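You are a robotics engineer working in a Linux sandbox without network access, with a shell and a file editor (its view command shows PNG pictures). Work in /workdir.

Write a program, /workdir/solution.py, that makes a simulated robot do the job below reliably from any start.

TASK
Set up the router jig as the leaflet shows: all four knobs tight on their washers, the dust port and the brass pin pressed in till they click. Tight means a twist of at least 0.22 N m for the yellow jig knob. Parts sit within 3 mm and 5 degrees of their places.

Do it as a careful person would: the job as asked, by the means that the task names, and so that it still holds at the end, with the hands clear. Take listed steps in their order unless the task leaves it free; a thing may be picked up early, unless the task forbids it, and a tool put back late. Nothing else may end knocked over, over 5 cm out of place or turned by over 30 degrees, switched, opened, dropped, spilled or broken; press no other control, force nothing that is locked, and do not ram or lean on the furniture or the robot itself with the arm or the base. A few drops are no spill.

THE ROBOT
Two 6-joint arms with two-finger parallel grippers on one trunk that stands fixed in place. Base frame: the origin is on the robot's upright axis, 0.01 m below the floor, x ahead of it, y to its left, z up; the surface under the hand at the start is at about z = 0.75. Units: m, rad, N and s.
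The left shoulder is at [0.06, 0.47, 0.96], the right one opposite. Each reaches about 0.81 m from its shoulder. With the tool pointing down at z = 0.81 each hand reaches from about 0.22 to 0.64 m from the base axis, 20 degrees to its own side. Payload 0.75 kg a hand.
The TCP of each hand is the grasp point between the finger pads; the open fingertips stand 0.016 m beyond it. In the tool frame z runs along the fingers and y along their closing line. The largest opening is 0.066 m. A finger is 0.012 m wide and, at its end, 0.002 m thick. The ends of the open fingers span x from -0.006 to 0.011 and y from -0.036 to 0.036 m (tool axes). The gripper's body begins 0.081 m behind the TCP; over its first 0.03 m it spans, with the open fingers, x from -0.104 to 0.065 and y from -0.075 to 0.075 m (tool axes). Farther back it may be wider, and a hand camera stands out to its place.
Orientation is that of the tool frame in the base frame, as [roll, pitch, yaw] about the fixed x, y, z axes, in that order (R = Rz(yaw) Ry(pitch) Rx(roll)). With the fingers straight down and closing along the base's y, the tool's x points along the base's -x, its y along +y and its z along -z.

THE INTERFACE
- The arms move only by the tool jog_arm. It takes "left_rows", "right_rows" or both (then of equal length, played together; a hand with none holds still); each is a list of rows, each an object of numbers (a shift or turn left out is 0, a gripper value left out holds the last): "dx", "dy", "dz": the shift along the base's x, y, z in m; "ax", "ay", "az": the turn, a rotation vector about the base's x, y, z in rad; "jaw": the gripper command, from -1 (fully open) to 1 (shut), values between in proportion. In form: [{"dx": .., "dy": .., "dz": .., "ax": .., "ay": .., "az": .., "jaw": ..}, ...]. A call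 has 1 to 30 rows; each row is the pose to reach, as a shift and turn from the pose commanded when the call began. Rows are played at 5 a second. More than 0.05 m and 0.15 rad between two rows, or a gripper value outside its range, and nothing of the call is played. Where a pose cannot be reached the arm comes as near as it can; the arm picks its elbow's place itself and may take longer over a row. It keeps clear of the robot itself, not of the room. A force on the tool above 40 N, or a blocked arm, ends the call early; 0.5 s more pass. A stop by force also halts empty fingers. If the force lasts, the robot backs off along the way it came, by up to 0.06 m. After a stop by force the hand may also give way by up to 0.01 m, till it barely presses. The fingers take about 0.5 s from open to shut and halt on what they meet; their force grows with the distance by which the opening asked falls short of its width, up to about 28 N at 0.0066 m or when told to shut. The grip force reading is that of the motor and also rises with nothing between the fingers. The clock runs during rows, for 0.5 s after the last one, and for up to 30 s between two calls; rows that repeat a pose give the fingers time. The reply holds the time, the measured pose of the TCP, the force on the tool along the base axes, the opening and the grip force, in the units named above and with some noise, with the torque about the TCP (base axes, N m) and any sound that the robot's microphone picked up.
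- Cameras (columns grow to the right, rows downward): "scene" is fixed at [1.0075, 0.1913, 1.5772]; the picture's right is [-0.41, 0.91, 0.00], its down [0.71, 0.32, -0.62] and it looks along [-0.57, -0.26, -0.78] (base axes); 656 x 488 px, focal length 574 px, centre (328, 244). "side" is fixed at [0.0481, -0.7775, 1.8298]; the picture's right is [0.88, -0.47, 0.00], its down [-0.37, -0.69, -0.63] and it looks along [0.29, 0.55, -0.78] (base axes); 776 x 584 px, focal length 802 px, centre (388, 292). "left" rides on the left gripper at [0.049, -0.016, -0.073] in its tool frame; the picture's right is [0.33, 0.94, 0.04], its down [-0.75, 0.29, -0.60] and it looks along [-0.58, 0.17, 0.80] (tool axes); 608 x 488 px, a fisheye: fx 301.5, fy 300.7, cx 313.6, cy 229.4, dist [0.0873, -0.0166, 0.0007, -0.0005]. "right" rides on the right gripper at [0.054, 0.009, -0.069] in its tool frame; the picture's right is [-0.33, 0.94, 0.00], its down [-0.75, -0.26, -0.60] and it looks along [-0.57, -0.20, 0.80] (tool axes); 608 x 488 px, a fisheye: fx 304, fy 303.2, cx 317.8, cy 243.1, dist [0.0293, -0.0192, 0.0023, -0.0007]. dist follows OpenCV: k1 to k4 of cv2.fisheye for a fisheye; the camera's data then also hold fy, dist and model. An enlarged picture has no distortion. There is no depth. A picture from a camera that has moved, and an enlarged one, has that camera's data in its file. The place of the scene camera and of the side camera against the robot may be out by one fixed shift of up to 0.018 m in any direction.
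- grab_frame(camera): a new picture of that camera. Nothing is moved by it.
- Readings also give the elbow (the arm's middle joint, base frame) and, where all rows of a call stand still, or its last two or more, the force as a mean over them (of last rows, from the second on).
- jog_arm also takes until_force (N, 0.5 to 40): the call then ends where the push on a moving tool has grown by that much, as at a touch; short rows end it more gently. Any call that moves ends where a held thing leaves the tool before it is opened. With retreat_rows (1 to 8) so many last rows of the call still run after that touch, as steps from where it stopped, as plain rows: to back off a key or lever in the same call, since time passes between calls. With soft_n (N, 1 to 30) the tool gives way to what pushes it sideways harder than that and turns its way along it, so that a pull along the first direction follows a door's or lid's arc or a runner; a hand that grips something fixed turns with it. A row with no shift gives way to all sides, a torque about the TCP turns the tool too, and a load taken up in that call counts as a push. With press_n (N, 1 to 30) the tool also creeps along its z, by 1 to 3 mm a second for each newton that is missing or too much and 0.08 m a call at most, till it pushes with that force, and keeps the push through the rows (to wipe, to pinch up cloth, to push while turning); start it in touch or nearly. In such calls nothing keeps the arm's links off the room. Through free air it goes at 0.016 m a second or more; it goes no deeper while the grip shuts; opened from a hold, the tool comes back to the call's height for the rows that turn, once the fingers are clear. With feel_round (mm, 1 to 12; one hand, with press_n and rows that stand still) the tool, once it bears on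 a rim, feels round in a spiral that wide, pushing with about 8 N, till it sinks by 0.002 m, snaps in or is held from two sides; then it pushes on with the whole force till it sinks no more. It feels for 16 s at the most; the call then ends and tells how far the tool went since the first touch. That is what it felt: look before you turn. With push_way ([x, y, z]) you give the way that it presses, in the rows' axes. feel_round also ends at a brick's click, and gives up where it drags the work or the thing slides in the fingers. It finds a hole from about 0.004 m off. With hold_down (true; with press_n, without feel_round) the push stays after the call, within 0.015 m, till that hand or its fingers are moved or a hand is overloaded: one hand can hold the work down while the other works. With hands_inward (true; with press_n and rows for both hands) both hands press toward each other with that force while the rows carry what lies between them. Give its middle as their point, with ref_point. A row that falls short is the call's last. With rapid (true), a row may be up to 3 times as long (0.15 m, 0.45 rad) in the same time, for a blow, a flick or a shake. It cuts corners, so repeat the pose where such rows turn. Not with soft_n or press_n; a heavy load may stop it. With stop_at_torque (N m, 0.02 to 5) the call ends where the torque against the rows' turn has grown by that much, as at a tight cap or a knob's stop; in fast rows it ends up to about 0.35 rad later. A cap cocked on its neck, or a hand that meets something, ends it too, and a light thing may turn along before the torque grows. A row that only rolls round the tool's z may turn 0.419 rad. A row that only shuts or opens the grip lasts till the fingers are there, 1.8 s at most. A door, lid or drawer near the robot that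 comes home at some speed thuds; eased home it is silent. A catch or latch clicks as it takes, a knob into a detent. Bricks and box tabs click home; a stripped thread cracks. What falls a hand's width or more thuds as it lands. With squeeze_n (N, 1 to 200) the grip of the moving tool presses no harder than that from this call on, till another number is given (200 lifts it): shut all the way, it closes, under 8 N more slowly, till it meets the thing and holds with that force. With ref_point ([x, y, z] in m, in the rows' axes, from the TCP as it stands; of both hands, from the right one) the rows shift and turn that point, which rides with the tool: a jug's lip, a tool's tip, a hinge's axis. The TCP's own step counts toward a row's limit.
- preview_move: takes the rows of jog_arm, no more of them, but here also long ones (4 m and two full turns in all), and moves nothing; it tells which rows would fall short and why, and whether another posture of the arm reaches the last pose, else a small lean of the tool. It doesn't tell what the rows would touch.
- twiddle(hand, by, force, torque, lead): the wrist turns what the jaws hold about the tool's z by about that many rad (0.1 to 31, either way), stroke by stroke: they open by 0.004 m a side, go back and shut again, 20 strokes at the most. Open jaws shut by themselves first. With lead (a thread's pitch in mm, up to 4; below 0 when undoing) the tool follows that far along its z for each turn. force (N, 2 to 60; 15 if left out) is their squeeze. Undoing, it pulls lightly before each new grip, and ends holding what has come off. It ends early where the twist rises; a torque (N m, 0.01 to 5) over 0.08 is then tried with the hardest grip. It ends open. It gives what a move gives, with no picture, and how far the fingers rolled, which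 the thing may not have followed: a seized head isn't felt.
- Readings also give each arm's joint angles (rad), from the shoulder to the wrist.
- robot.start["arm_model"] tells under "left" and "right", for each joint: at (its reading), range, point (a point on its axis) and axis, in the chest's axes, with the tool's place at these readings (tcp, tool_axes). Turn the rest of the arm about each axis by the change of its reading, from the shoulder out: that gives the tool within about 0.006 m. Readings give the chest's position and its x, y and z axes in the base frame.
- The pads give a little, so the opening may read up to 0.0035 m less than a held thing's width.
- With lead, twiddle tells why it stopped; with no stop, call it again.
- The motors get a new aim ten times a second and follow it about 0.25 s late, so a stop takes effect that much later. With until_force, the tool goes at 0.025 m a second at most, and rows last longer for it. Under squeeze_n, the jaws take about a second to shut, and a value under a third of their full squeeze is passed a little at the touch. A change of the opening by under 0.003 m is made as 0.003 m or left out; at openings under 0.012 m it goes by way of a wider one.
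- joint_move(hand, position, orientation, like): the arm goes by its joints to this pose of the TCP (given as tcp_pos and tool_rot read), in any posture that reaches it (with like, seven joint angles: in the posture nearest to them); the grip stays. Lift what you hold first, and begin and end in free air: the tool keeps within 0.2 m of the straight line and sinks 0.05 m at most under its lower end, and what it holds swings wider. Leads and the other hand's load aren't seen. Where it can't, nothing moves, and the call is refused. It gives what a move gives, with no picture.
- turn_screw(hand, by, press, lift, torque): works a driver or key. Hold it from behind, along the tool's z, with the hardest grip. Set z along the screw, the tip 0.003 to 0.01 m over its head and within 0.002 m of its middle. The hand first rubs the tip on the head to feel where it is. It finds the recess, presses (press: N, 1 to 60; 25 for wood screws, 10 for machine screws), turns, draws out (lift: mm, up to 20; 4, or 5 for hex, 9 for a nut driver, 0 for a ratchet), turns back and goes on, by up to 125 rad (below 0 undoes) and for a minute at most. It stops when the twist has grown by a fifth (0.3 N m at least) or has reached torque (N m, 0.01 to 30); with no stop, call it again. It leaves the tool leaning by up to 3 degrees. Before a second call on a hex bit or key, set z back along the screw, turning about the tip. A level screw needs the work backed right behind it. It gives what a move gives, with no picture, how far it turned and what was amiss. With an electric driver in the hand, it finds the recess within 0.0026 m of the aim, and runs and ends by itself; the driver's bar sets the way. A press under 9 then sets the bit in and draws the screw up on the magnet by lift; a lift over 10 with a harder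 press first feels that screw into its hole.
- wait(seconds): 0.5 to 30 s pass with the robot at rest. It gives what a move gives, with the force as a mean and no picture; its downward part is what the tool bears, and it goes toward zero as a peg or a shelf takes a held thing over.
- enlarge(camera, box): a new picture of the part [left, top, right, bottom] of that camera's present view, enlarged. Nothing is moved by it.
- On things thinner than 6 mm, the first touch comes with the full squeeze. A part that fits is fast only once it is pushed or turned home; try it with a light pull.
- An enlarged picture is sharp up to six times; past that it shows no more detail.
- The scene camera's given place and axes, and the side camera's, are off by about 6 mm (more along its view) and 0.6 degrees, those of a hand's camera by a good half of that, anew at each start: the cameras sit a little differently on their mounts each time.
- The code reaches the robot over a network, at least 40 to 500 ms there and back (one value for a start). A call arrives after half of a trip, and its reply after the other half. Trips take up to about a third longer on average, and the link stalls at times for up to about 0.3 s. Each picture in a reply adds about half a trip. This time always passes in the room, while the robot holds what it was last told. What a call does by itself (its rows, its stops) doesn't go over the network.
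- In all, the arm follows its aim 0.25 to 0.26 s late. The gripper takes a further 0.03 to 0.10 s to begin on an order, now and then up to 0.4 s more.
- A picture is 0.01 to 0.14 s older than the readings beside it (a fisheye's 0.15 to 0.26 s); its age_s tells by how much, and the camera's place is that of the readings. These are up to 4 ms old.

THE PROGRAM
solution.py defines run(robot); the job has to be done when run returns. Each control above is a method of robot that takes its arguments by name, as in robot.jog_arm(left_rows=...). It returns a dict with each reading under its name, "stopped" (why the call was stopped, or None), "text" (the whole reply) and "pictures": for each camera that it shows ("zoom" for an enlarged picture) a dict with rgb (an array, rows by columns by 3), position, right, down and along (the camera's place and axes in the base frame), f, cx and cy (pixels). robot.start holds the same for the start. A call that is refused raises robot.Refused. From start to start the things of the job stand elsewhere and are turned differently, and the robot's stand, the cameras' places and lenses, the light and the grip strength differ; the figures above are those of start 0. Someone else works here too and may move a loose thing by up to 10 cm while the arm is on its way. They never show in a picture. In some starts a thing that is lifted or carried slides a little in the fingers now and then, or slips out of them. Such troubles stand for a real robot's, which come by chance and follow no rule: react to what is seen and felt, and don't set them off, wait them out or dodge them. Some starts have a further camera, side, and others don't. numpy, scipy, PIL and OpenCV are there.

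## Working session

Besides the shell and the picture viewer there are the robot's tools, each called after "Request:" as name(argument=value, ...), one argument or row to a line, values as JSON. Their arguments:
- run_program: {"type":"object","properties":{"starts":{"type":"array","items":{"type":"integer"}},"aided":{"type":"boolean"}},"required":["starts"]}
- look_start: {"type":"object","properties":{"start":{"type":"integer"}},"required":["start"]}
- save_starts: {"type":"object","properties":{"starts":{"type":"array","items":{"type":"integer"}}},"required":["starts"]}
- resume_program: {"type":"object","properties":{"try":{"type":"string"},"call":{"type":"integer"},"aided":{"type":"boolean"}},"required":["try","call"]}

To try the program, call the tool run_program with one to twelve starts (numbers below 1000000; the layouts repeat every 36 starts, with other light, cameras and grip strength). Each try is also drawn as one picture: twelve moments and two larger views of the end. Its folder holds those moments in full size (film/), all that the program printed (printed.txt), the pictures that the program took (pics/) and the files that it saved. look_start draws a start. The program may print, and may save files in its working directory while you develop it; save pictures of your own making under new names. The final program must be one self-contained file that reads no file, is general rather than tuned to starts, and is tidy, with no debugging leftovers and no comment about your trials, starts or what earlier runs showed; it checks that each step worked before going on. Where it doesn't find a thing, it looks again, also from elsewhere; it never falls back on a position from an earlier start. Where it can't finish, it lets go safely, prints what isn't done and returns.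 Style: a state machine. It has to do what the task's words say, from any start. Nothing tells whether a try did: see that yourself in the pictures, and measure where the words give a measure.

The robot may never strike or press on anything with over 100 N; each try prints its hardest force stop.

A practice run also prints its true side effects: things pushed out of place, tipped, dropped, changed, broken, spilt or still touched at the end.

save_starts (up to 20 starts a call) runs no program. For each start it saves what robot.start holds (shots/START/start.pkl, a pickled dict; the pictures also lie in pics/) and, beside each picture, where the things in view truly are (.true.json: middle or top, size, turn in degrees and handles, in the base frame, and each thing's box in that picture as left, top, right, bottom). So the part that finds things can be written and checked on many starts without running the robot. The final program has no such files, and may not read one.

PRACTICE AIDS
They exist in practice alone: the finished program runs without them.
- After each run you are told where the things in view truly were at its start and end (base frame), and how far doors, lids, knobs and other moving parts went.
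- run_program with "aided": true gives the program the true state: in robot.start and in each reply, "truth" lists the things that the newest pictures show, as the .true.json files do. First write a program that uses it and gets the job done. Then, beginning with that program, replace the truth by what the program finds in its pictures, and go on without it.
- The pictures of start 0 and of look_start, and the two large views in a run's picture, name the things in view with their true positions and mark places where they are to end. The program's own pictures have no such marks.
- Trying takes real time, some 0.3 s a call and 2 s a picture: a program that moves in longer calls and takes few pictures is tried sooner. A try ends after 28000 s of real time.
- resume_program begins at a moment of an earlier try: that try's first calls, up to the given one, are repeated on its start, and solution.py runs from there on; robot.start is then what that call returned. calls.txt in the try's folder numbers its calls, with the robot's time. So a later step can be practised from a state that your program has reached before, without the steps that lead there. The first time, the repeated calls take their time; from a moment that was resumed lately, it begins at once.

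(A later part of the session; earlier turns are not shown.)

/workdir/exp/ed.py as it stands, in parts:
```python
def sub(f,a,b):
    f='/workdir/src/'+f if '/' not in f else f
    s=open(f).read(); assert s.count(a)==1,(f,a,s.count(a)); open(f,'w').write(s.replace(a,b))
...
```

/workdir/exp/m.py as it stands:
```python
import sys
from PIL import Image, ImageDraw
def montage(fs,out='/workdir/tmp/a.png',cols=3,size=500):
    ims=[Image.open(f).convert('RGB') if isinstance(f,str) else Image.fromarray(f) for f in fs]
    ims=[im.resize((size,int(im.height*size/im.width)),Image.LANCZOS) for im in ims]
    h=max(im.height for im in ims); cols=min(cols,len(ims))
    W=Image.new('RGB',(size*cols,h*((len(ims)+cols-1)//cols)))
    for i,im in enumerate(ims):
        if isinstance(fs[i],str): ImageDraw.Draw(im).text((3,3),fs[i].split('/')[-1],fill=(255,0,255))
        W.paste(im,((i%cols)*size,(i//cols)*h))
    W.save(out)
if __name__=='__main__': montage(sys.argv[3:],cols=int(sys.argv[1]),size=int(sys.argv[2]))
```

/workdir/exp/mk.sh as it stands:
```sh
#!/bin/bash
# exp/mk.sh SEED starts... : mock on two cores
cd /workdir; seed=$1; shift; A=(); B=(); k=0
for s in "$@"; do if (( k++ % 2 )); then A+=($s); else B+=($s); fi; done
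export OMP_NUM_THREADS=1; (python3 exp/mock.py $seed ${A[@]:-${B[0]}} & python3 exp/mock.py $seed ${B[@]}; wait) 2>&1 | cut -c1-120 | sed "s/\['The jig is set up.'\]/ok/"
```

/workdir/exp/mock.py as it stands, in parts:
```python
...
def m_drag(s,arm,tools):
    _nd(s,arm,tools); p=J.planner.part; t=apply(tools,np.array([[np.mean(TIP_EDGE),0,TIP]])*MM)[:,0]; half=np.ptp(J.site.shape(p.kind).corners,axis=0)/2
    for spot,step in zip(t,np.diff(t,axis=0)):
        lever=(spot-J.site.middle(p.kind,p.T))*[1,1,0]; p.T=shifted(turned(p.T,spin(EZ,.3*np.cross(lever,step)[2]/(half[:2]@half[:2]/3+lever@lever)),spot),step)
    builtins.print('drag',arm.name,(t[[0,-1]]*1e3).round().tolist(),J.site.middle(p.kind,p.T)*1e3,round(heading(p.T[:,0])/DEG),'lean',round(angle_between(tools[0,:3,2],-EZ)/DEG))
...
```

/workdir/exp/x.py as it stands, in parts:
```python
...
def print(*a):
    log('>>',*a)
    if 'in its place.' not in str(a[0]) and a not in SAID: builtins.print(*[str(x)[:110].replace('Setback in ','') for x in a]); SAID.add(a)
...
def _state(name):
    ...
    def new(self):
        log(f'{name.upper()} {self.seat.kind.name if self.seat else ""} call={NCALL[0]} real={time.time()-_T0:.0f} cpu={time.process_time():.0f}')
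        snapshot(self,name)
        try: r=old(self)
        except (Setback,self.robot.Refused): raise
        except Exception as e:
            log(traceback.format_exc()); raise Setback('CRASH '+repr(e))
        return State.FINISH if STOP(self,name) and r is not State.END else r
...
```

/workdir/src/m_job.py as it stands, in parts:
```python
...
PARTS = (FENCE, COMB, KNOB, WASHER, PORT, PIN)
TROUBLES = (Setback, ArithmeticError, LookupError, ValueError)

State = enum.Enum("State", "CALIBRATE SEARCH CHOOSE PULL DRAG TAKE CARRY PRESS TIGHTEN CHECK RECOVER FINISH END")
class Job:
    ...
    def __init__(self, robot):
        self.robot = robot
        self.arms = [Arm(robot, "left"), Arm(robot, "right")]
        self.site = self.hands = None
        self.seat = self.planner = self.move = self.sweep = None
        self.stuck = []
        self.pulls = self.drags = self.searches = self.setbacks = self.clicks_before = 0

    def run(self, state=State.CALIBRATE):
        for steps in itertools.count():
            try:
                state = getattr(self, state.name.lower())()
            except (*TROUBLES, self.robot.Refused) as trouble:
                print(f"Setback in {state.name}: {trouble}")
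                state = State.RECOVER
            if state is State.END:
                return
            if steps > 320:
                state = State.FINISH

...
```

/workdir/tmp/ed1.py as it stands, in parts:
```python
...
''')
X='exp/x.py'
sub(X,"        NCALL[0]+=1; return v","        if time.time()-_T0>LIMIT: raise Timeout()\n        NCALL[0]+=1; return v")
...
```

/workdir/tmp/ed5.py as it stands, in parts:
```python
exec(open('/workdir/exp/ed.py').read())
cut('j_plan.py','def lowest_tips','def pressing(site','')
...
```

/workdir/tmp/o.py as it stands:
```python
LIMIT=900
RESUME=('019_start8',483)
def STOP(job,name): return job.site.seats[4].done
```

```bash
cd /workdir && grep -v -E "cand|  -> |^   #.* id " runs/022_start8/log.txt | cut -c1-170 | head -90
```

```text
TAKE comb call=483 real=1 cpu=0
   #1 washer sup=0.93/0.91 n=324 d=[-0.4  0.3 -1.2] [ 6. -9.  1.]
    trim [-0.   0.4  0.5] [-1.  5.  3.] call 495
    jog496  q6=-0.04 w=25.2 g=28.4 F [-2.2, -0.9, 2.7] M [-0.1, 0.18, 0.02] []
   #2 washer sup=0.81/0.78 n=310 d=[0.8 0.5 0.2] [4. 1. 0.]
CARRY comb call=498 real=20 cpu=1
    dest False [ 624.5 -321.9  745.5] lean 10 cam -0.2
CHOOSE comb call=506 real=33 cpu=1
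    plan comb seat NONE
>> Setback in CHOOSE: as the comb seems to lie, there is no way to bring it to its place
RECOVER comb call=506 real=34 cpu=2
   #3 jig sup=0.86/0.81 n=396 d=[-2.1  1.3 -0.6] [-0.  0. -1.]
SEARCH comb call=511 real=42 cpu=2
CHOOSE comb call=519 real=57 cpu=4
    plan comb seat NONE
DRAG comb call=519 real=58 cpu=5
   #5 comb sup=0.83/0.78 n=427 d=[ 0.9 -0.7 -2.7] [1. 1. 1.]
    jog524  q6=0.03 w=0.0 g=21.7 F [-5.4, 3.4, 2.0] M [0.21, 0.17, 0.0] []
    trim [-0.1 -0.5 -0.1] [-1. -3. -2.] call 530
SEARCH comb call=534 real=78 cpu=6
CHOOSE comb call=542 real=93 cpu=9
    plan comb seat NONE
DRAG comb call=542 real=93 cpu=10
   #7 comb sup=0.85/0.83 n=482 d=[ 2.   0.9 -2.7] [10.  2.  3.]
    jog547  q6=0.04 w=0.0 g=21.7 F [-10.4, 6.1, 1.5] M [0.01, 0.08, 0.05] []
    trim [-1.5  0.4 -0.3] [-1.  6. -5.] call 553
SEARCH comb call=557 real=113 cpu=10
CHOOSE comb call=561 real=121 cpu=12
    plan comb seat NONE
DRAG comb call=561 real=122 cpu=13
   #9 comb sup=0.84/0.82 n=476 d=[ 1.1 -0.2 -2.7] [3. 7. 3.]
    jog565  q6=0.04 w=0.0 g=21.5 F [4.0, -2.5, 2.6] M [0.13, 0.26, 0.02] []
    trim [-0.5 -0.6 -0.3] [ 0.  3. -0.] call 570
SEARCH comb call=574 real=140 cpu=13
CHOOSE comb call=578 real=148 cpu=16
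    plan comb seat left 20.3 at [659.  148.2 738.1] lean 41 open 66
TAKE comb call=578 real=149 cpu=17
   #11 comb sup=0.81/0.74 n=413 d=[ 2.7 -1.3 -4.8] [  8. -49.   8.]
    trim [ 1.3 -0.4  3. ] [-14.   9.  18.] call 588
    jog589  q6=-1.34 w=50.7 g=27.6 F [-2.0, 1.8, 4.2] M [-0.17, -0.41, -0.05] []
   #12 comb sup=0.39/0.14 n=370 d=[4.7 4.4 2.8] [147.  44.  20.]
   #13 comb sup=0.36/0.20 n=379 d=[ 3.8 -0.3  7.5] [4. 3. 1.]
   #14 comb sup=0.29/0.27 n=439 d=[7.  1.  6.4] [-21.  -9.  -2.]
>> Setback in TAKE: the comb doesn't show in the fingers
RECOVER comb call=591 real=177 cpu=23
    jog592  q6=-1.28 w=0.0 g=18.2 F [2.3, -1.1, 0.6] M [0.1, 0.18, -0.12] ['stopped in row 4 (left hand): the held thing left the tool; the commanded pose is now the meas
>> Setback in RECOVER: the left arm's move ended early: stopped in row 4 (left hand): the held thing left the tool; the commanded pose is now the measured one
RECOVER comb call=592 real=184 cpu=23
   #15 jig sup=0.86/0.82 n=524 d=[ 1.4 -1.2  0. ] [-0. -0.  2.]
SEARCH comb call=600 real=193 cpu=24
CHOOSE comb call=604 real=200 cpu=26
    plan comb seat left 13.9 at [680.2 145.8 738.5] lean 30 open 66
TAKE comb call=604 real=201 cpu=27
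   #17 comb sup=0.85/0.81 n=543 d=[-0.5  0.3 -1.3] [-3. -4. -4.]
    trim [ 0.2  0.5 -0.3] [-1.  2.  3.] call 615
    jog616  q6=2.33 w=52.8 g=28.3 F [8.3, -4.5, -0.6] M [-0.02, 0.07, 0.04] []
   #18 comb sup=0.76/0.68 n=601 d=[ 2.3 -0.7 -1.2] [ 34. -18.  64.]
CARRY comb call=618 real=223 cpu=27
    dest True [392.   64.8 768.3] lean 38 cam 0.6
   #19 comb sup=0.81/0.75 n=607 d=[ 0.1 -0.3 -0.1] [-5.  0.  7.]
   #20 jig sup=0.89/0.83 n=480 d=[-0.1 -0.3  1. ] [-1. -0.  0.]
   #21 comb sup=0.83/0.80 n=403 d=[ 0.1 -0.1  0. ] [-2.  1.  8.]
    offset [-0.5 -0.4 46.7] tilt 3 F [-5.3, 3.8, 2.0]
    trim [ 0.2 -0.5  0.7] [-6.  5.  6.] call 627
   #22 comb sup=0.85/0.80 n=403 d=[ 0.1 -0.4  0.4] [-19.  -4.   7.]
    offset [ 3.1  3.  36.4] tilt 34 F [-4.8, 4.1, 9.6]
   #23 comb sup=0.84/0.80 n=403 d=[ 0.1 -0.2  0.1] [-6. -3. 10.]
    offset [-0.7 -0.7 43.3] tilt 6 F [2.2, -2.5, -5.6]
    trim [-0.2 -1.1 -0.5] [-5. -3. -0.] call 640
   #24 comb sup=0.85/0.82 n=401 d=[ 0.2 -0.2 -0. ] [-2. -2. 13.]
    offset [ 0.5  0.8 32.9] tilt 11 F [-0.1, -1.3, 3.2]
   #25 comb sup=0.86/0.80 n=336 d=[ 0.4 -0.3 -0.2] [-3. -7. 20.]
    offset [ 0.4  0.5 -0.2] tilt 11 F [-8.0, 10.7, 8.5]
CHECK comb call=649 real=288 cpu=29
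   #26 jig sup=0.88/0.82 n=481 d=[ 0.6 -0.1  0.9] [-1. -0. -1.]
   #27 inspect True sup=0.82 n=555 [ 0.4  0.3 -0.4] tilt 4
>> The comb is in its place.
FINISH comb call=651 real=291 cpu=30
>> Not done: washer, washer, washer, washer, knob, knob, knob, knob
```

```bash
cd /workdir; for i in $(seq 50); do pgrep -f exp/mock.py >/dev/null || break; sleep 10; done; cat tmp/mock1.txt
```

```text
0 takes=13 pulls=1 20s ok 
1 takes=18 pulls=2 39s ok 
3 takes=14 pulls=3 16s ok 
2 takes=16 pulls=2 35s ok 
5 takes=15 pulls=3 13s ok 
4 takes=16 pulls=3 18s ok 
7 takes=15 pulls=2 15s ok 
6 takes=17 pulls=2 15s ok 
Traceback (most recent call last):
  File "/workdir/exp/mock.py", line 74, in <module>
    J.run(); builtins.print(s,f"takes={N.get('take')} pulls={N.get('pull')} {time.time()-t:.0f}s",OUT[:3],OUT[-1] if len
    ~~~~~^^
  File "/workdir/src/m_job.py", line 25, in run
    state = getattr(self, state.name.lower())()
  File "/workdir/exp/mock.py", line 38, in new
    def new(self): CUR[0]=name; N[name]=N.get(name,0)+1; return old(self)
                                                                ~~~^^^^^^
  File "/workdir/src/m_job.py", line 197, in drag
    self.hands.drag(self.planner.part, *self.sweep)
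    ~~~~~~~~~~~~~~~^^^^^^^^^^^^^^^^^^^^^^^^^^^^^^^^
TypeError: m_drag() takes 3 positional arguments but 4 were given
9 takes=16 pulls=2 48s ok 
11 takes=15 pulls=2 11s ok 
13 takes=16 pulls=2 13s ok 
15 takes=15 pulls=2 10s ok 
17 takes=14 pulls=2 9s ok 
19 takes=15 pulls=2 10s ok 
21 takes=19 pulls=2 25s ok 
23 takes=14 pulls=2 9s ok 
25 takes=18 pulls=3 51s ok 
27 takes=16 pulls=3 15s ok 
29 takes=16 pulls=3 16s ok 
31 takes=14 pulls=2 10s ok 
33 takes=22 pulls=4 72s ok 
35 takes=16 pulls=2 14s ok 
```

```bash
cd /workdir && python3 - <<'E'
exec(open('/workdir/exp/ed.py').read())
s=open('exp/mock.py').read()
import re
print(re.findall(r'def m_drag.*',s))
s=s.replace('def m_drag(self,','def m_drag(self,part_,'); open('exp/mock.py','w').write(s)
sub('m_job.py','''TROUBLES = (Setback, ArithmeticError, LookupError, ValueError)
''','')
s=open('src/m_job.py').read().replace('(*TROUBLES, self.robot.Refused)','Exception').replace('''        self.robot = robot
''','')
open('src/m_job.py','w').write(s)
s=open('exp/x.py').read().replace('self.robot.Refused','self.arms[0].robot.Refused'); open('exp/x.py','w').write(s)
E
grep -n "self.robot" src/m_job.py exp/mock.py | cut -c1-150; echo "LIMIT=5400" > tmp/o.py; exp/build.sh exp/x.py exp/skip.py tmp/o.py; exp/mk.sh 1 $(seq 8 2 34)
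```

```text
['def m_drag(s,arm,tools):']
2786 solution.py
Traceback (most recent call last):
  File "/workdir/src/m_job.py", line 23, in run
    state = getattr(self, state.name.lower())()
  File "/workdir/exp/mock.py", line 38, in new
    def new(self): CUR[0]=name; N[name]=N.get(name,0)+1; return old(self)
                                                                ~~~^^^^^^
  File "/workdir/src/m_job.py", line 159, in choose
    raise Setback(f"as the {seat.kind.name} seems to lie, there is no way to bring it to its place")
Setback: as the comb seems to lie, there is no way to bring it to its place

During handling of the above exception, another exception occurred:

Traceback (most recent call last):
  File "/workdir/exp/mock.py", line 74, in <module>
    J.run(); builtins.print(s,f"takes={N.get('take')} pulls={N.get('pull')} {time.time()-t:.0f}s",OUT[:3],OUT[-1] if len
    ~~~~~^^
  File "/workdir/src/m_job.py", line 25, in run
    print(f"Setback in {state.name}: {trouble}")
    ~~~~~^^^^^^^^^^^^^^^^^^^^^^^^^^^^^^^^^^^^^^^
  File "/workdir/exp/mock.py", line 44, in print
    if 'Setback' in a[0] and not OUT: os.makedirs('/workdir/runs/mock',exist_ok=True); savestate(J,f'/workdir/runs/mock/
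                                                                                       ~~~~~~~~~^^^^^^^^^^^^^^^^^^^^^^^^
  File "<string>", line 84, in savestate
  File "<string>", line 82, in persistent_id
AttributeError: 'Job' object has no attribute 'robot'
10 takes=15 pulls=1 13s ok 
14 takes=14 pulls=2 28s ok 
18 takes=15 pulls=1 9s ok 
22 takes=17 pulls=2 16s ok 
26 takes=14 pulls=1 11s ok 
Traceback (most recent call last):
  File "/workdir/src/m_job.py", line 23, in run
    state = getattr(self, state.name.lower())()
  File "/workdir/exp/mock.py", line 38, in new
    def new(self): CUR[0]=name; N[name]=N.get(name,0)+1; return old(self)
                                                                ~~~^^^^^^
  File "/workdir/src/m_job.py", line 159, in choose
    raise Setback(f"as the {seat.kind.name} seems to lie, there is no way to bring it to its place")
Setback: as the knob seems to lie, there is no way to bring it to its place

During handling of the above exception, another exception occurred:

Traceback (most recent call last):
  File "/workdir/exp/mock.py", line 74, in <module>
    J.run(); builtins.print(s,f"takes={N.get('take')} pulls={N.get('pull')} {time.time()-t:.0f}s",OUT[:3],OUT[-1] if len
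    ~~~~~^^
  File "/workdir/src/m_job.py", line 25, in run
    print(f"Setback in {state.name}: {trouble}")
    ~~~~~^^^^^^^^^^^^^^^^^^^^^^^^^^^^^^^^^^^^^^^
  File "/workdir/exp/mock.py", line 44, in print
    if 'Setback' in a[0] and not OUT: os.makedirs('/workdir/runs/mock',exist_ok=True); savestate(J,f'/workdir/runs/mock/
                                                                                       ~~~~~~~~~^^^^^^^^^^^^^^^^^^^^^^^^
  File "<string>", line 84, in savestate
  File "<string>", line 82, in persistent_id
AttributeError: 'Job' object has no attribute 'robot'
```

```bash
cd /workdir && grep -n "\.robot" exp/dev.py exp/mock.py | cut -c1-160; sed -i 's/\b\(job\|J\|j\)\.robot\b/\1.arms[0].robot/g' exp/dev.py; exp/mk.sh 1 8 30 12 34 16 20 24 28 32
```

```text
exp/dev.py:82:            if o is job.robot: return 'robot'
8 takes=5 pulls=5 33s ['DRAG: m_drag() takes 3 positional arguments but 4 were given', 'DRAG: m_drag() takes 3 positiona
30 takes=15 pulls=3 37s ok 
34 takes=13 pulls=1 7s ok 
20 takes=15 pulls=2 15s ok 
12 takes=17 pulls=2 27s ok 
16 takes=14 pulls=2 19s ok 
28 takes=15 pulls=1 29s ok 
24 takes=15 pulls=2 16s ok 
32 takes=17 pulls=2 60s ok 
```

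Request:
run_program(
  starts=[44,70,71,68,66,45,36,37,38,40,43,47],
  aided=true,
)

```text
start 44: the program ran to its end; ended at 2319 s after 1343 calls; force stops 0; side effects: none; picture: runs/023_start44/film.png
truly, at the start (base frame, m): router jig base middle [0.536, 0.03, 0.788], turned -97.0 degrees; beech jig fence middle [0.402, 0.068, 0.766], turned 86.0 degrees; red feather comb middle [0.661, 0.091, 0.751], turned -92.0 degrees; red feather comb middle [0.46, 0.499, 0.746], turned 25.0 degrees; thick nylon washer middle [0.433, -0.213, 0.751], turned 169.0 degrees; thick nylon washer middle [0.403, -0.145, 0.751], turned 27.0 degrees; thick nylon washer middle [0.311, -0.279, 0.742], turned -118.0 degrees; thick nylon washer middle [0.314, -0.161, 0.742], turned 176.0 degrees; yellow jig knob middle [0.58, -0.275, 0.758], turned -104.0 degrees; yellow jig knob middle [0.653, -0.17, 0.749], turned -31.0 degrees; yellow jig knob middle [0.357, -0.249, 0.758], turned -34.0 degrees; yellow jig knob middle [0.503, -0.327, 0.758], turned 157.0 degrees; dust port middle [0.454, 0.268, 0.76], turned -7.0 degrees; brass starting pin middle [0.359, 0.355, 0.753], turned 51.0 degrees; router jig parts board middle [0.484, 0.043, 0.748], turned -90.0 degrees
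truly, at the end (base frame, m): router jig base middle [0.417, 0.033, 0.788], turned -100.0 degrees; beech jig fence middle [0.468, 0.023, 0.79], turned -100.0 degrees; red feather comb middle [0.404, 0.105, 0.779], turned -100.0 degrees; red feather comb middle [0.38, -0.025, 0.779], turned -101.0 degrees; thick nylon washer middle [0.487, 0.125, 0.813], turned -129.0 degrees; thick nylon washer middle [0.449, -0.079, 0.813], turned 31.0 degrees; thick nylon washer middle [0.39, 0.087, 0.792], turned 130.0 degrees; thick nylon washer middle [0.366, -0.042, 0.792], turned -132.0 degrees; yellow jig knob middle [0.366, -0.043, 0.807], turned -127.0 degrees; yellow jig knob middle [0.39, 0.087, 0.807], turned -52.0 degrees; yellow jig knob middle [0.487, 0.125, 0.828], turned -173.0 degrees; yellow jig knob middle [0.449, -0.079, 0.828], turned 173.0 degrees; dust port middle [0.471, 0.022, 0.82], turned 151.0 degrees; brass starting pin middle [0.445, 0.154, 0.781], turned 90.0 degrees
CHOOSE: as the comb seems to lie, there is no way to bring it to its place
The jig is set up.
real 3829 cpu 193

start 70: the program ran to its end; ended at 2230 s after 1152 calls; force stops 0; side effects: none; picture: runs/023_start70/film.png
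truly, at the start (base frame, m): router jig base middle [0.504, -0.088, 0.779], turned -96.0 degrees; beech jig fence middle [0.331, -0.122, 0.758], turned 76.0 degrees; red feather comb middle [0.327, 0.209, 0.748], turned 175.0 degrees; red feather comb middle [0.588, 0.264, 0.748], turned 99.0 degrees; thick nylon washer middle [0.662, -0.236, 0.734], turned 25.0 degrees; thick nylon washer middle [0.412, -0.417, 0.744], turned 49.0 degrees; thick nylon washer middle [0.608, -0.431, 0.744], turned 21.0 degrees; thick nylon washer middle [0.63, -0.325, 0.744], turned -44.0 degrees; yellow jig knob middle [0.654, -0.369, 0.741], turned 25.0 degrees; yellow jig knob middle [0.546, -0.47, 0.75], turned -163.0 degrees; yellow jig knob middle [0.563, -0.372, 0.75], turned -145.0 degrees; yellow jig knob middle [0.416, -0.461, 0.75], turned 132.0 degrees; dust port middle [0.484, 0.106, 0.753], turned -162.0 degrees; brass starting pin middle [0.345, 0.067, 0.746], turned 41.0 degrees; router jig parts board middle [0.474, -0.105, 0.741], turned -89.0 degrees; router jig leaflet middle [0.797, -0.27, 0.861], turned -90.0 degrees
truly, at the end (base frame, m): router jig base middle [0.427, -0.032, 0.779], turned -83.0 degrees; beech jig fence middle [0.478, -0.027, 0.781], turned -83.0 degrees; red feather comb middle [0.409, -0.097, 0.771], turned -83.0 degrees; red feather comb middle [0.395, 0.032, 0.771], turned -83.0 degrees; thick nylon washer middle [0.467, 0.075, 0.804], turned 55.0 degrees; thick nylon washer middle [0.401, -0.118, 0.784], turned 25.0 degrees; thick nylon washer middle [0.489, -0.128, 0.804], turned 44.0 degrees; thick nylon washer middle [0.386, 0.011, 0.784], turned -6.0 degrees; yellow jig knob middle [0.466, 0.075, 0.819], turned 99.0 degrees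; yellow jig knob middle [0.489, -0.128, 0.819], turned -91.0 degrees; yellow jig knob middle [0.387, 0.011, 0.798], turned -92.0 degrees; yellow jig knob middle [0.401, -0.118, 0.798], turned -138.0 degrees; dust port middle [0.481, -0.026, 0.811], turned 158.0 degrees; brass starting pin middle [0.419, 0.09, 0.773], turned -158.0 degrees
The jig is set up.
real 3763 cpu 136

start 71: the program ran to its end; ended at 1840 s after 1193 calls; force stops 0; side effects: none; picture: runs/023_start71/film.png
truly, at the start (base frame, m): router jig base middle [0.553, -0.078, 0.784], turned 84.0 degrees; beech jig fence middle [0.337, -0.109, 0.762], turned 94.0 degrees; red feather comb middle [0.45, 0.125, 0.752], turned -147.0 degrees; red feather comb middle [0.473, 0.377, 0.742], turned 115.0 degrees; thick nylon washer middle [0.575, -0.334, 0.747], turned -106.0 degrees; thick nylon washer middle [0.648, -0.307, 0.737], turned 152.0 degrees; thick nylon washer middle [0.364, -0.316, 0.747], turned 85.0 degrees; thick nylon washer middle [0.316, -0.362, 0.747], turned 171.0 degrees; yellow jig knob middle [0.318, -0.474, 0.754], turned -114.0 degrees; yellow jig knob middle [0.473, -0.412, 0.754], turned 63.0 degrees; yellow jig knob middle [0.304, -0.28, 0.754], turned -10.0 degrees; yellow jig knob middle [0.281, -0.078, 0.754], turned 39.0 degrees; dust port middle [0.553, 0.279, 0.757], turned -61.0 degrees; brass starting pin middle [0.327, 0.144, 0.75], turned -14.0 degrees; router jig parts board middle [0.438, -0.102, 0.744], turned -86.0 degrees
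truly, at the end (base frame, m): router jig base middle [0.454, -0.175, 0.784], turned 103.0 degrees; beech jig fence middle [0.402, -0.187, 0.786], turned 103.0 degrees; red feather comb middle [0.465, -0.106, 0.776], turned 103.0 degrees; red feather comb middle [0.495, -0.239, 0.776], turned 103.0 degrees; thick nylon washer middle [0.378, -0.083, 0.81], turned -153.0 degrees; thick nylon washer middle [0.471, -0.084, 0.789], turned -91.0 degrees; thick nylon washer middle [0.425, -0.291, 0.81], turned 97.0 degrees; thick nylon washer middle [0.501, -0.216, 0.789], turned 178.0 degrees; yellow jig knob middle [0.425, -0.291, 0.826], turned 120.0 degrees; yellow jig knob middle [0.378, -0.083, 0.826], turned -103.0 degrees; yellow jig knob middle [0.471, -0.084, 0.804], turned -119.0 degrees; yellow jig knob middle [0.501, -0.216, 0.804], turned -177.0 degrees; dust port middle [0.399, -0.187, 0.818], turned -162.0 degrees; brass starting pin middle [0.476, -0.301, 0.777], turned -59.0 degrees
The jig is set up.
real 3225 cpu 149

start 68: the program ran to its end; ended at 2271 s after 1462 calls; force stops 0; side effects: none; picture: runs/023_start68/film.png
truly, at the start (base frame, m): router jig base middle [0.552, -0.004, 0.785], turned 92.0 degrees; beech jig fence middle [0.388, 0.053, 0.763], turned 92.0 degrees; red feather comb middle [0.428, 0.483, 0.748], turned -23.0 degrees; red feather comb middle [0.628, 0.315, 0.753], turned 101.0 degrees; thick nylon washer middle [0.686, -0.273, 0.739], turned 172.0 degrees; thick nylon washer middle [0.456, -0.322, 0.749], turned 166.0 degrees; thick nylon washer middle [0.373, -0.33, 0.749], turned 19.0 degrees; thick nylon washer middle [0.324, -0.19, 0.739], turned 15.0 degrees; yellow jig knob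 middle [0.558, -0.262, 0.755], turned -84.0 degrees; yellow jig knob middle [0.506, -0.209, 0.755], turned 109.0 degrees; yellow jig knob middle [0.315, -0.072, 0.746], turned 45.0 degrees; yellow jig knob middle [0.606, -0.306, 0.755], turned -117.0 degrees; dust port middle [0.579, 0.382, 0.757], turned -113.0 degrees; brass starting pin middle [0.359, 0.285, 0.751], turned -63.0 degrees; router jig parts board middle [0.486, 0.057, 0.745], turned -88.0 degrees
truly, at the end (base frame, m): router jig base middle [0.422, 0.118, 0.785], turned 98.0 degrees; beech jig fence middle [0.371, 0.111, 0.787], turned 98.0 degrees; red feather comb middle [0.456, 0.054, 0.776], turned 98.0 degrees; red feather comb middle [0.438, 0.184, 0.776], turned 98.0 degrees; thick nylon washer middle [0.463, 0.075, 0.789], turned -119.0 degrees; thick nylon washer middle [0.357, 0.214, 0.81], turned 173.0 degrees; thick nylon washer middle [0.385, 0.009, 0.81], turned 89.0 degrees; thick nylon washer middle [0.446, 0.205, 0.789], turned -156.0 degrees; yellow jig knob middle [0.384, 0.009, 0.825], turned 130.0 degrees; yellow jig knob middle [0.446, 0.205, 0.804], turned -168.0 degrees; yellow jig knob middle [0.357, 0.214, 0.825], turned -80.0 degrees; yellow jig knob middle [0.464, 0.075, 0.804], turned 70.0 degrees; dust port middle [0.368, 0.111, 0.817], turned 137.0 degrees; brass starting pin middle [0.433, -0.005, 0.778], turned -82.0 degrees
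CHECK: the comb is not down yet
TAKE: the washer is not where it was
The jig is set up.
real 3444 cpu 220

start 66: the program ran to its end; ended at 2024 s after 1319 calls; force stops 0; side effects: none; picture: runs/023_start66/film.png
truly, at the start (base frame, m): router jig base middle [0.491, -0.055, 0.787], turned -84.0 degrees; beech jig fence middle [0.345, -0.031, 0.765], turned 85.0 degrees; red feather comb middle [0.413, 0.19, 0.755], turned -70.0 degrees; red feather comb middle [0.53, 0.341, 0.755], turned -6.0 degrees; thick nylon washer middle [0.632, -0.179, 0.741], turned 166.0 degrees; thick nylon washer middle [0.349, -0.206, 0.75], turned -142.0 degrees; thick nylon washer middle [0.622, -0.27, 0.741], turned 164.0 degrees; thick nylon washer middle [0.286, -0.355, 0.75], turned -82.0 degrees; yellow jig knob middle [0.476, -0.293, 0.757], turned 42.0 degrees; yellow jig knob middle [0.333, -0.265, 0.757], turned -70.0 degrees; yellow jig knob middle [0.436, -0.366, 0.757], turned 15.0 degrees; yellow jig knob middle [0.258, -0.02, 0.754], turned -108.0 degrees; dust port middle [0.348, 0.182, 0.76], turned -119.0 degrees; brass starting pin middle [0.429, 0.112, 0.753], turned 179.0 degrees; router jig parts board middle [0.446, -0.04, 0.747], turned -95.0 degrees; router jig leaflet middle [0.799, -0.229, 0.872], turned -96.0 degrees
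truly, at the end (base frame, m): router jig base middle [0.405, -0.04, 0.787], turned -77.0 degrees; beech jig fence middle [0.457, -0.028, 0.789], turned -77.0 degrees; red feather comb middle [0.394, -0.108, 0.779], turned -77.0 degrees; red feather comb middle [0.364, 0.024, 0.779], turned -77.0 degrees; thick nylon washer middle [0.358, 0.001, 0.792], turned -154.0 degrees; thick nylon washer middle [0.48, -0.131, 0.813], turned -116.0 degrees; thick nylon washer middle [0.433, 0.076, 0.813], turned -126.0 degrees; thick nylon washer middle [0.388, -0.13, 0.792], turned -24.0 degrees; yellow jig knob middle [0.48, -0.131, 0.828], turned 172.0 degrees; yellow jig knob middle [0.433, 0.076, 0.828], turned 172.0 degrees; yellow jig knob middle [0.388, -0.131, 0.807], turned 114.0 degrees; yellow jig knob middle [0.358, 0.001, 0.807], turned -172.0 degrees; dust port middle [0.459, -0.027, 0.82], turned 153.0 degrees; brass starting pin middle [0.382, 0.086, 0.78], turned 87.0 degrees
CHOOSE: as the knob seems to lie, there is no way to bring it to its place
The jig is set up.
real 3476 cpu 187

start 45: the program ran to its end; ended at 2095 s after 1277 calls; force stops 0; side effects: none; picture: runs/023_start45/film.png
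truly, at the start (base frame, m): router jig base middle [0.47, 0.045, 0.789], turned -102.0 degrees; beech jig fence middle [0.286, -0.087, 0.766], turned 90.0 degrees; red feather comb middle [0.538, 0.417, 0.755], turned 122.0 degrees; red feather comb middle [0.553, 0.309, 0.755], turned -123.0 degrees; thick nylon washer middle [0.491, -0.359, 0.751], turned 130.0 degrees; thick nylon washer middle [0.307, -0.374, 0.751], turned -39.0 degrees; thick nylon washer middle [0.578, -0.055, 0.751], turned -124.0 degrees; thick nylon washer middle [0.331, -0.108, 0.751], turned -10.0 degrees; yellow jig knob middle [0.55, -0.334, 0.758], turned 131.0 degrees; yellow jig knob middle [0.607, -0.159, 0.748], turned -50.0 degrees; yellow jig knob middle [0.299, -0.279, 0.758], turned 76.0 degrees; yellow jig knob middle [0.578, -0.276, 0.758], turned -174.0 degrees; dust port middle [0.312, 0.213, 0.761], turned 177.0 degrees; brass starting pin middle [0.36, 0.253, 0.753], turned 10.0 degrees; router jig parts board middle [0.428, 0.024, 0.747], turned -90.0 degrees
truly, at the end (base frame, m): router jig base middle [0.434, 0.048, 0.789], turned -102.0 degrees; beech jig fence middle [0.487, 0.037, 0.791], turned -102.0 degrees; red feather comb middle [0.395, -0.01, 0.78], turned -102.0 degrees; red feather comb middle [0.424, 0.124, 0.78], turned -102.0 degrees; thick nylon washer middle [0.464, -0.068, 0.815], turned 164.0 degrees; thick nylon washer middle [0.38, -0.028, 0.793], turned -51.0 degrees; thick nylon washer middle [0.409, 0.106, 0.793], turned -136.0 degrees; thick nylon washer middle [0.51, 0.143, 0.815], turned 114.0 degrees; yellow jig knob middle [0.465, -0.069, 0.83], turned -172.0 degrees; yellow jig knob middle [0.409, 0.106, 0.809], turned 25.0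 degrees; yellow jig knob middle [0.51, 0.143, 0.83], turned 156.0 degrees; yellow jig knob middle [0.38, -0.028, 0.809], turned -111.0 degrees; dust port middle [0.49, 0.037, 0.822], turned 163.0 degrees; brass starting pin middle [0.467, 0.174, 0.781], turned 79.0 degrees
The jig is set up.
real 3657 cpu 187

start 36: the program ran to its end; ended at 2041 s after 1185 calls; force stops 0; side effects: none; picture: runs/023_start36/film.png
truly, at the start (base frame, m): router jig base middle [0.492, -0.027, 0.799], turned -95.0 degrees; beech jig fence middle [0.345, 0.024, 0.778], turned -88.0 degrees; red feather comb middle [0.602, 0.259, 0.767], turned -141.0 degrees; red feather comb middle [0.409, 0.227, 0.767], turned 50.0 degrees; thick nylon washer middle [0.568, -0.207, 0.763], turned -71.0 degrees; thick nylon washer middle [0.255, -0.225, 0.754], turned -123.0 degrees; thick nylon washer middle [0.634, -0.077, 0.754], turned 142.0 degrees; thick nylon washer middle [0.322, -0.361, 0.763], turned 116.0 degrees; yellow jig knob middle [0.514, -0.353, 0.77], turned -177.0 degrees; yellow jig knob middle [0.597, -0.388, 0.76], turned 30.0 degrees; yellow jig knob middle [0.384, -0.254, 0.77], turned -170.0 degrees; yellow jig knob middle [0.461, -0.232, 0.77], turned 97.0 degrees; dust port middle [0.493, 0.358, 0.772], turned 10.0 degrees; brass starting pin middle [0.313, 0.233, 0.765], turned 108.0 degrees; router jig parts board middle [0.441, -0.023, 0.76], turned -95.0 degrees
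truly, at the end (base frame, m): router jig base middle [0.429, 0.01, 0.799], turned -91.0 degrees; beech jig fence middle [0.48, 0.01, 0.801], turned -91.0 degrees; red feather comb middle [0.405, 0.079, 0.791], turned -91.0 degrees; red feather comb middle [0.403, -0.052, 0.791], turned -91.0 degrees; thick nylon washer middle [0.482, 0.112, 0.824], turned -95.0 degrees; thick nylon washer middle [0.391, -0.071, 0.803], turned -152.0 degrees; thick nylon washer middle [0.394, 0.059, 0.803], turned -165.0 degrees; thick nylon washer middle [0.478, -0.094, 0.824], turned -4.0 degrees; yellow jig knob middle [0.391, -0.072, 0.818], turned -124.0 degrees; yellow jig knob middle [0.394, 0.059, 0.818], turned 71.0 degrees; yellow jig knob middle [0.482, 0.112, 0.839], turned 114.0 degrees; yellow jig knob middle [0.478, -0.094, 0.839], turned 39.0 degrees; dust port middle [0.483, 0.009, 0.831], turned -151.0 degrees; brass starting pin middle [0.436, 0.134, 0.792], turned -150.0 degrees
TAKE: the comb is not where it was
The jig is set up.
real 3518 cpu 160

start 37: the program ran to its end; ended at 2066 s after 1310 calls; force stops 0; side effects: none; picture: runs/023_start37/film.png
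truly, at the start (base frame, m): router jig base middle [0.51, 0.002, 0.796], turned -93.0 degrees; beech jig fence middle [0.354, -0.023, 0.775], turned 94.0 degrees; red feather comb middle [0.542, 0.298, 0.764], turned -99.0 degrees; red feather comb middle [0.345, 0.174, 0.764], turned 160.0 degrees; thick nylon washer middle [0.35, -0.398, 0.76], turned 153.0 degrees; thick nylon washer middle [0.292, -0.059, 0.756], turned 26.0 degrees; thick nylon washer middle [0.614, -0.374, 0.76], turned 0.0 degrees; thick nylon washer middle [0.431, -0.262, 0.76], turned 79.0 degrees; yellow jig knob middle [0.447, -0.375, 0.767], turned 50.0 degrees; yellow jig knob middle [0.709, -0.327, 0.758], turned 72.0 degrees; yellow jig knob middle [0.493, -0.236, 0.767], turned 163.0 degrees; yellow jig knob middle [0.634, -0.123, 0.758], turned -45.0 degrees; dust port middle [0.291, 0.346, 0.77], turned -135.0 degrees; brass starting pin middle [0.278, 0.052, 0.757], turned -145.0 degrees; router jig parts board middle [0.451, -0.016, 0.757], turned -86.0 degrees
truly, at the end (base frame, m): router jig base middle [0.436, -0.008, 0.796], turned -88.0 degrees; beech jig fence middle [0.487, -0.007, 0.798], turned -88.0 degrees; red feather comb middle [0.413, -0.071, 0.787], turned -88.0 degrees; red feather comb middle [0.409, 0.058, 0.787], turned -88.0 degrees; thick nylon washer middle [0.404, -0.091, 0.8], turned 153.0 degrees; thick nylon washer middle [0.399, 0.038, 0.8], turned -112.0 degrees; thick nylon washer middle [0.483, 0.095, 0.82], turned -12.0 degrees; thick nylon washer middle [0.49, -0.108, 0.82], turned 66.0 degrees; yellow jig knob middle [0.483, 0.095, 0.835], turned -13.0 degrees; yellow jig knob middle [0.404, -0.091, 0.815], turned -115.0 degrees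; yellow jig knob middle [0.49, -0.108, 0.835], turned -23.0 degrees; yellow jig knob middle [0.399, 0.038, 0.815], turned -174.0 degrees; dust port middle [0.489, -0.006, 0.827], turned 114.0 degrees; brass starting pin middle [0.437, 0.114, 0.789], turned 89.0 degrees
The jig is set up.
real 3612 cpu 175

start 38: the program ran to its end; ended at 2028 s after 1311 calls; force stops 0; side effects: none; picture: runs/023_start38/film.png
truly, at the start (base frame, m): router jig base middle [0.546, 0.033, 0.796], turned -97.0 degrees; beech jig fence middle [0.351, 0.186, 0.774], turned 96.0 degrees; red feather comb middle [0.623, 0.338, 0.763], turned -123.0 degrees; red feather comb middle [0.674, 0.212, 0.754], turned 81.0 degrees; thick nylon washer middle [0.501, -0.323, 0.759], turned 134.0 degrees; thick nylon washer middle [0.646, -0.292, 0.759], turned 144.0 degrees; thick nylon washer middle [0.306, -0.131, 0.749], turned -173.0 degrees; thick nylon washer middle [0.393, -0.225, 0.759], turned 101.0 degrees; yellow jig knob middle [0.669, -0.185, 0.756], turned -42.0 degrees; yellow jig knob middle [0.463, -0.23, 0.766], turned -79.0 degrees; yellow jig knob middle [0.338, -0.278, 0.766], turned -168.0 degrees; yellow jig knob middle [0.6, -0.225, 0.766], turned 174.0 degrees; dust port middle [0.551, 0.472, 0.758], turned 169.0 degrees; brass starting pin middle [0.292, 0.146, 0.752], turned -126.0 degrees; router jig parts board middle [0.48, 0.043, 0.756], turned -88.0 degrees
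truly, at the end (base frame, m): router jig base middle [0.435, 0.017, 0.796], turned -95.0 degrees; beech jig fence middle [0.488, 0.013, 0.797], turned -95.0 degrees; red feather comb middle [0.405, -0.045, 0.787], turned -95.0 degrees; red feather comb middle [0.416, 0.088, 0.787], turned -95.0 degrees; thick nylon washer middle [0.479, -0.092, 0.821], turned 144.0 degrees; thick nylon washer middle [0.496, 0.117, 0.821], turned 123.0 degrees; thick nylon washer middle [0.403, 0.069, 0.8], turned 83.0 degrees; thick nylon washer middle [0.392, -0.064, 0.8], turned 65.0 degrees; yellow jig knob middle [0.403, 0.069, 0.815], turned -101.0 degrees; yellow jig knob middle [0.479, -0.092, 0.836], turned -179.0 degrees; yellow jig knob middle [0.496, 0.117, 0.836], turned -71.0 degrees; yellow jig knob middle [0.392, -0.064, 0.815], turned 65.0 degrees; dust port middle [0.491, 0.012, 0.828], turned 49.0 degrees; brass starting pin middle [0.452, 0.141, 0.788], turned 67.0 degrees
The jig is set up.
real 3557 cpu 185

start 40: the program ran to its end; ended at 2614 s after 1459 calls; force stops 1, the hardest at 40 N; side effects: none; picture: runs/023_start40/film.png
truly, at the start (base frame, m): router jig base middle [0.547, -0.002, 0.795], turned -73.0 degrees; beech jig fence middle [0.314, 0.08, 0.769], turned -79.0 degrees; red feather comb middle [0.603, 0.273, 0.764], turned -5.0 degrees; red feather comb middle [0.383, 0.384, 0.76], turned -148.0 degrees; thick nylon washer middle [0.684, -0.337, 0.759], turned -177.0 degrees; thick nylon washer middle [0.362, -0.113, 0.758], turned 107.0 degrees; thick nylon washer middle [0.4, -0.169, 0.759], turned -3.0 degrees; thick nylon washer middle [0.544, -0.215, 0.759], turned 163.0 degrees; yellow jig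 knob middle [0.692, -0.272, 0.766], turned -136.0 degrees; yellow jig knob middle [0.385, -0.217, 0.766], turned 103.0 degrees; yellow jig knob middle [0.523, -0.293, 0.766], turned -107.0 degrees; yellow jig knob middle [0.417, -0.403, 0.766], turned 88.0 degrees; dust port middle [0.526, 0.262, 0.768], turned 134.0 degrees; brass starting pin middle [0.359, 0.286, 0.761], turned 174.0 degrees; router jig parts board middle [0.509, -0.024, 0.756], turned -83.0 degrees
truly, at the end (base frame, m): router jig base middle [0.422, 0.182, 0.795], turned -100.0 degrees; beech jig fence middle [0.472, 0.173, 0.797], turned -100.0 degrees; red feather comb middle [0.388, 0.126, 0.787], turned -100.0 degrees; red feather comb middle [0.409, 0.254, 0.787], turned -99.0 degrees; thick nylon washer middle [0.374, 0.108, 0.799], turned -160.0 degrees; thick nylon washer middle [0.396, 0.236, 0.799], turned 95.0 degrees; thick nylon washer middle [0.49, 0.274, 0.82], turned -53.0 degrees; thick nylon washer middle [0.455, 0.073, 0.82], turned -134.0 degrees; yellow jig knob middle [0.396, 0.236, 0.814], turned 117.0 degrees; yellow jig knob middle [0.374, 0.108, 0.814], turned -76.0 degrees; yellow jig knob middle [0.49, 0.275, 0.835], turned -48.0 degrees; yellow jig knob middle [0.455, 0.073, 0.835], turned 146.0 degrees; dust port middle [0.475, 0.173, 0.827], turned 165.0 degrees; brass starting pin middle [0.449, 0.303, 0.788], turned 36.0 degrees
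PULL: the right arm's move ended early: stopped in row 2 (right hand): the held thing left the tool
PULL: the left arm's move ended early: stopped in row 2 (left hand): the force on the tool passed i
TAKE: the comb is not where it was
TAKE: the washer is not where it was
TAKE: the knob is not where it was
The jig is set up.
real 3926 cpu 262

start 43: the program ran to its end; ended at 1892 s after 1263 calls; force stops 0; side effects: none; picture: runs/023_start43/film.png
truly, at the start (base frame, m): router jig base middle [0.538, -0.06, 0.789], turned -87.0 degrees; beech jig fence middle [0.398, -0.113, 0.767], turned -94.0 degrees; red feather comb middle [0.664, 0.22, 0.756], turned 34.0 degrees; red feather comb middle [0.328, -0.016, 0.756], turned -104.0 degrees; thick nylon washer middle [0.652, -0.273, 0.741], turned -96.0 degrees; thick nylon washer middle [0.517, -0.249, 0.751], turned 6.0 degrees; thick nylon washer middle [0.328, -0.448, 0.751], turned -101.0 degrees; thick nylon washer middle [0.294, -0.199, 0.747], turned 154.0 degrees; yellow jig knob middle [0.454, -0.265, 0.758], turned 5.0 degrees; yellow jig knob middle [0.592, -0.353, 0.758], turned 69.0 degrees; yellow jig knob middle [0.34, -0.375, 0.758], turned -173.0 degrees; yellow jig knob middle [0.506, -0.414, 0.758], turned 100.0 degrees; dust port middle [0.419, 0.223, 0.76], turned 38.0 degrees; brass starting pin middle [0.401, 0.067, 0.753], turned -62.0 degrees; router jig parts board middle [0.482, -0.057, 0.748], turned -96.0 degrees
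truly, at the end (base frame, m): router jig base middle [0.432, -0.027, 0.789], turned -77.0 degrees; beech jig fence middle [0.486, -0.015, 0.791], turned -77.0 degrees; red feather comb middle [0.39, 0.038, 0.78], turned -77.0 degrees; red feather comb middle [0.421, -0.098, 0.78], turned -77.0 degrees; thick nylon washer middle [0.415, -0.12, 0.794], turned -147.0 degrees; thick nylon washer middle [0.509, -0.121, 0.816], turned -10.0 degrees; thick nylon washer middle [0.461, 0.093, 0.816], turned 180.0 degrees; thick nylon washer middle [0.384, 0.016, 0.794], turned -20.0 degrees; yellow jig knob middle [0.461, 0.092, 0.832], turned -12.0 degrees; yellow jig knob middle [0.384, 0.016, 0.81], turned -177.0 degrees; yellow jig knob middle [0.414, -0.12, 0.81], turned -71.0 degrees; yellow jig knob middle [0.509, -0.122, 0.832], turned -161.0 degrees; dust port middle [0.488, -0.014, 0.823], turned -176.0 degrees; brass starting pin middle [0.409, 0.103, 0.782], turned -152.0 degrees
The jig is set up.
real 3062 cpu 144

start 47: the program ran to its end; ended at 1970 s after 1212 calls; force stops 0; side effects: none; picture: runs/023_start47/film.png
truly, at the start (base frame, m): router jig base middle [0.499, -0.01, 0.795], turned -86.0 degrees; beech jig fence middle [0.351, 0.0, 0.774], turned 96.0 degrees; red feather comb middle [0.419, 0.371, 0.763], turned -157.0 degrees; red feather comb middle [0.378, 0.266, 0.763], turned -99.0 degrees; thick nylon washer middle [0.582, -0.303, 0.759], turned 125.0 degrees; thick nylon washer middle [0.29, -0.299, 0.759], turned 94.0 degrees; thick nylon washer middle [0.511, -0.364, 0.759], turned 111.0 degrees; thick nylon washer middle [0.27, 0.102, 0.749], turned 139.0 degrees; yellow jig knob middle [0.548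, -0.206, 0.766], turned 135.0 degrees; yellow jig knob middle [0.29, -0.376, 0.766], turned -81.0 degrees; yellow jig knob middle [0.462, -0.238, 0.766], turned -9.0 degrees; yellow jig knob middle [0.29, -0.053, 0.766], turned -6.0 degrees; dust port middle [0.319, 0.318, 0.769], turned 39.0 degrees; brass starting pin middle [0.309, 0.208, 0.761], turned -44.0 degrees; router jig parts board middle [0.44, -0.002, 0.756], turned -91.0 degrees; router jig leaflet middle [0.744, -0.133, 0.869], turned -84.0 degrees
truly, at the end (base frame, m): router jig base middle [0.425, 0.019, 0.795], turned -94.0 degrees; beech jig fence middle [0.478, 0.015, 0.797], turned -94.0 degrees; red feather comb middle [0.395, -0.043, 0.787], turned -94.0 degrees; red feather comb middle [0.405, 0.09, 0.787], turned -94.0 degrees; thick nylon washer middle [0.383, -0.061, 0.8], turned -108.0 degrees; thick nylon washer middle [0.486, 0.119, 0.821], turned -2.0 degrees; thick nylon washer middle [0.47, -0.089, 0.821], turned 91.0 degrees; thick nylon washer middle [0.393, 0.071, 0.8], turned 98.0 degrees; yellow jig knob middle [0.383, -0.062, 0.815], turned 131.0 degrees; yellow jig knob middle [0.393, 0.071, 0.815], turned -110.0 degrees; yellow jig knob middle [0.47, -0.089, 0.836], turned -32.0 degrees; yellow jig knob middle [0.485, 0.119, 0.836], turned -22.0 degrees; dust port middle [0.481, 0.015, 0.828], turned -168.0 degrees; brass starting pin middle [0.441, 0.144, 0.788], turned 72.0 degrees
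TAKE: the washer is not where it was
The jig is set up.
real 3408 cpu 142
```

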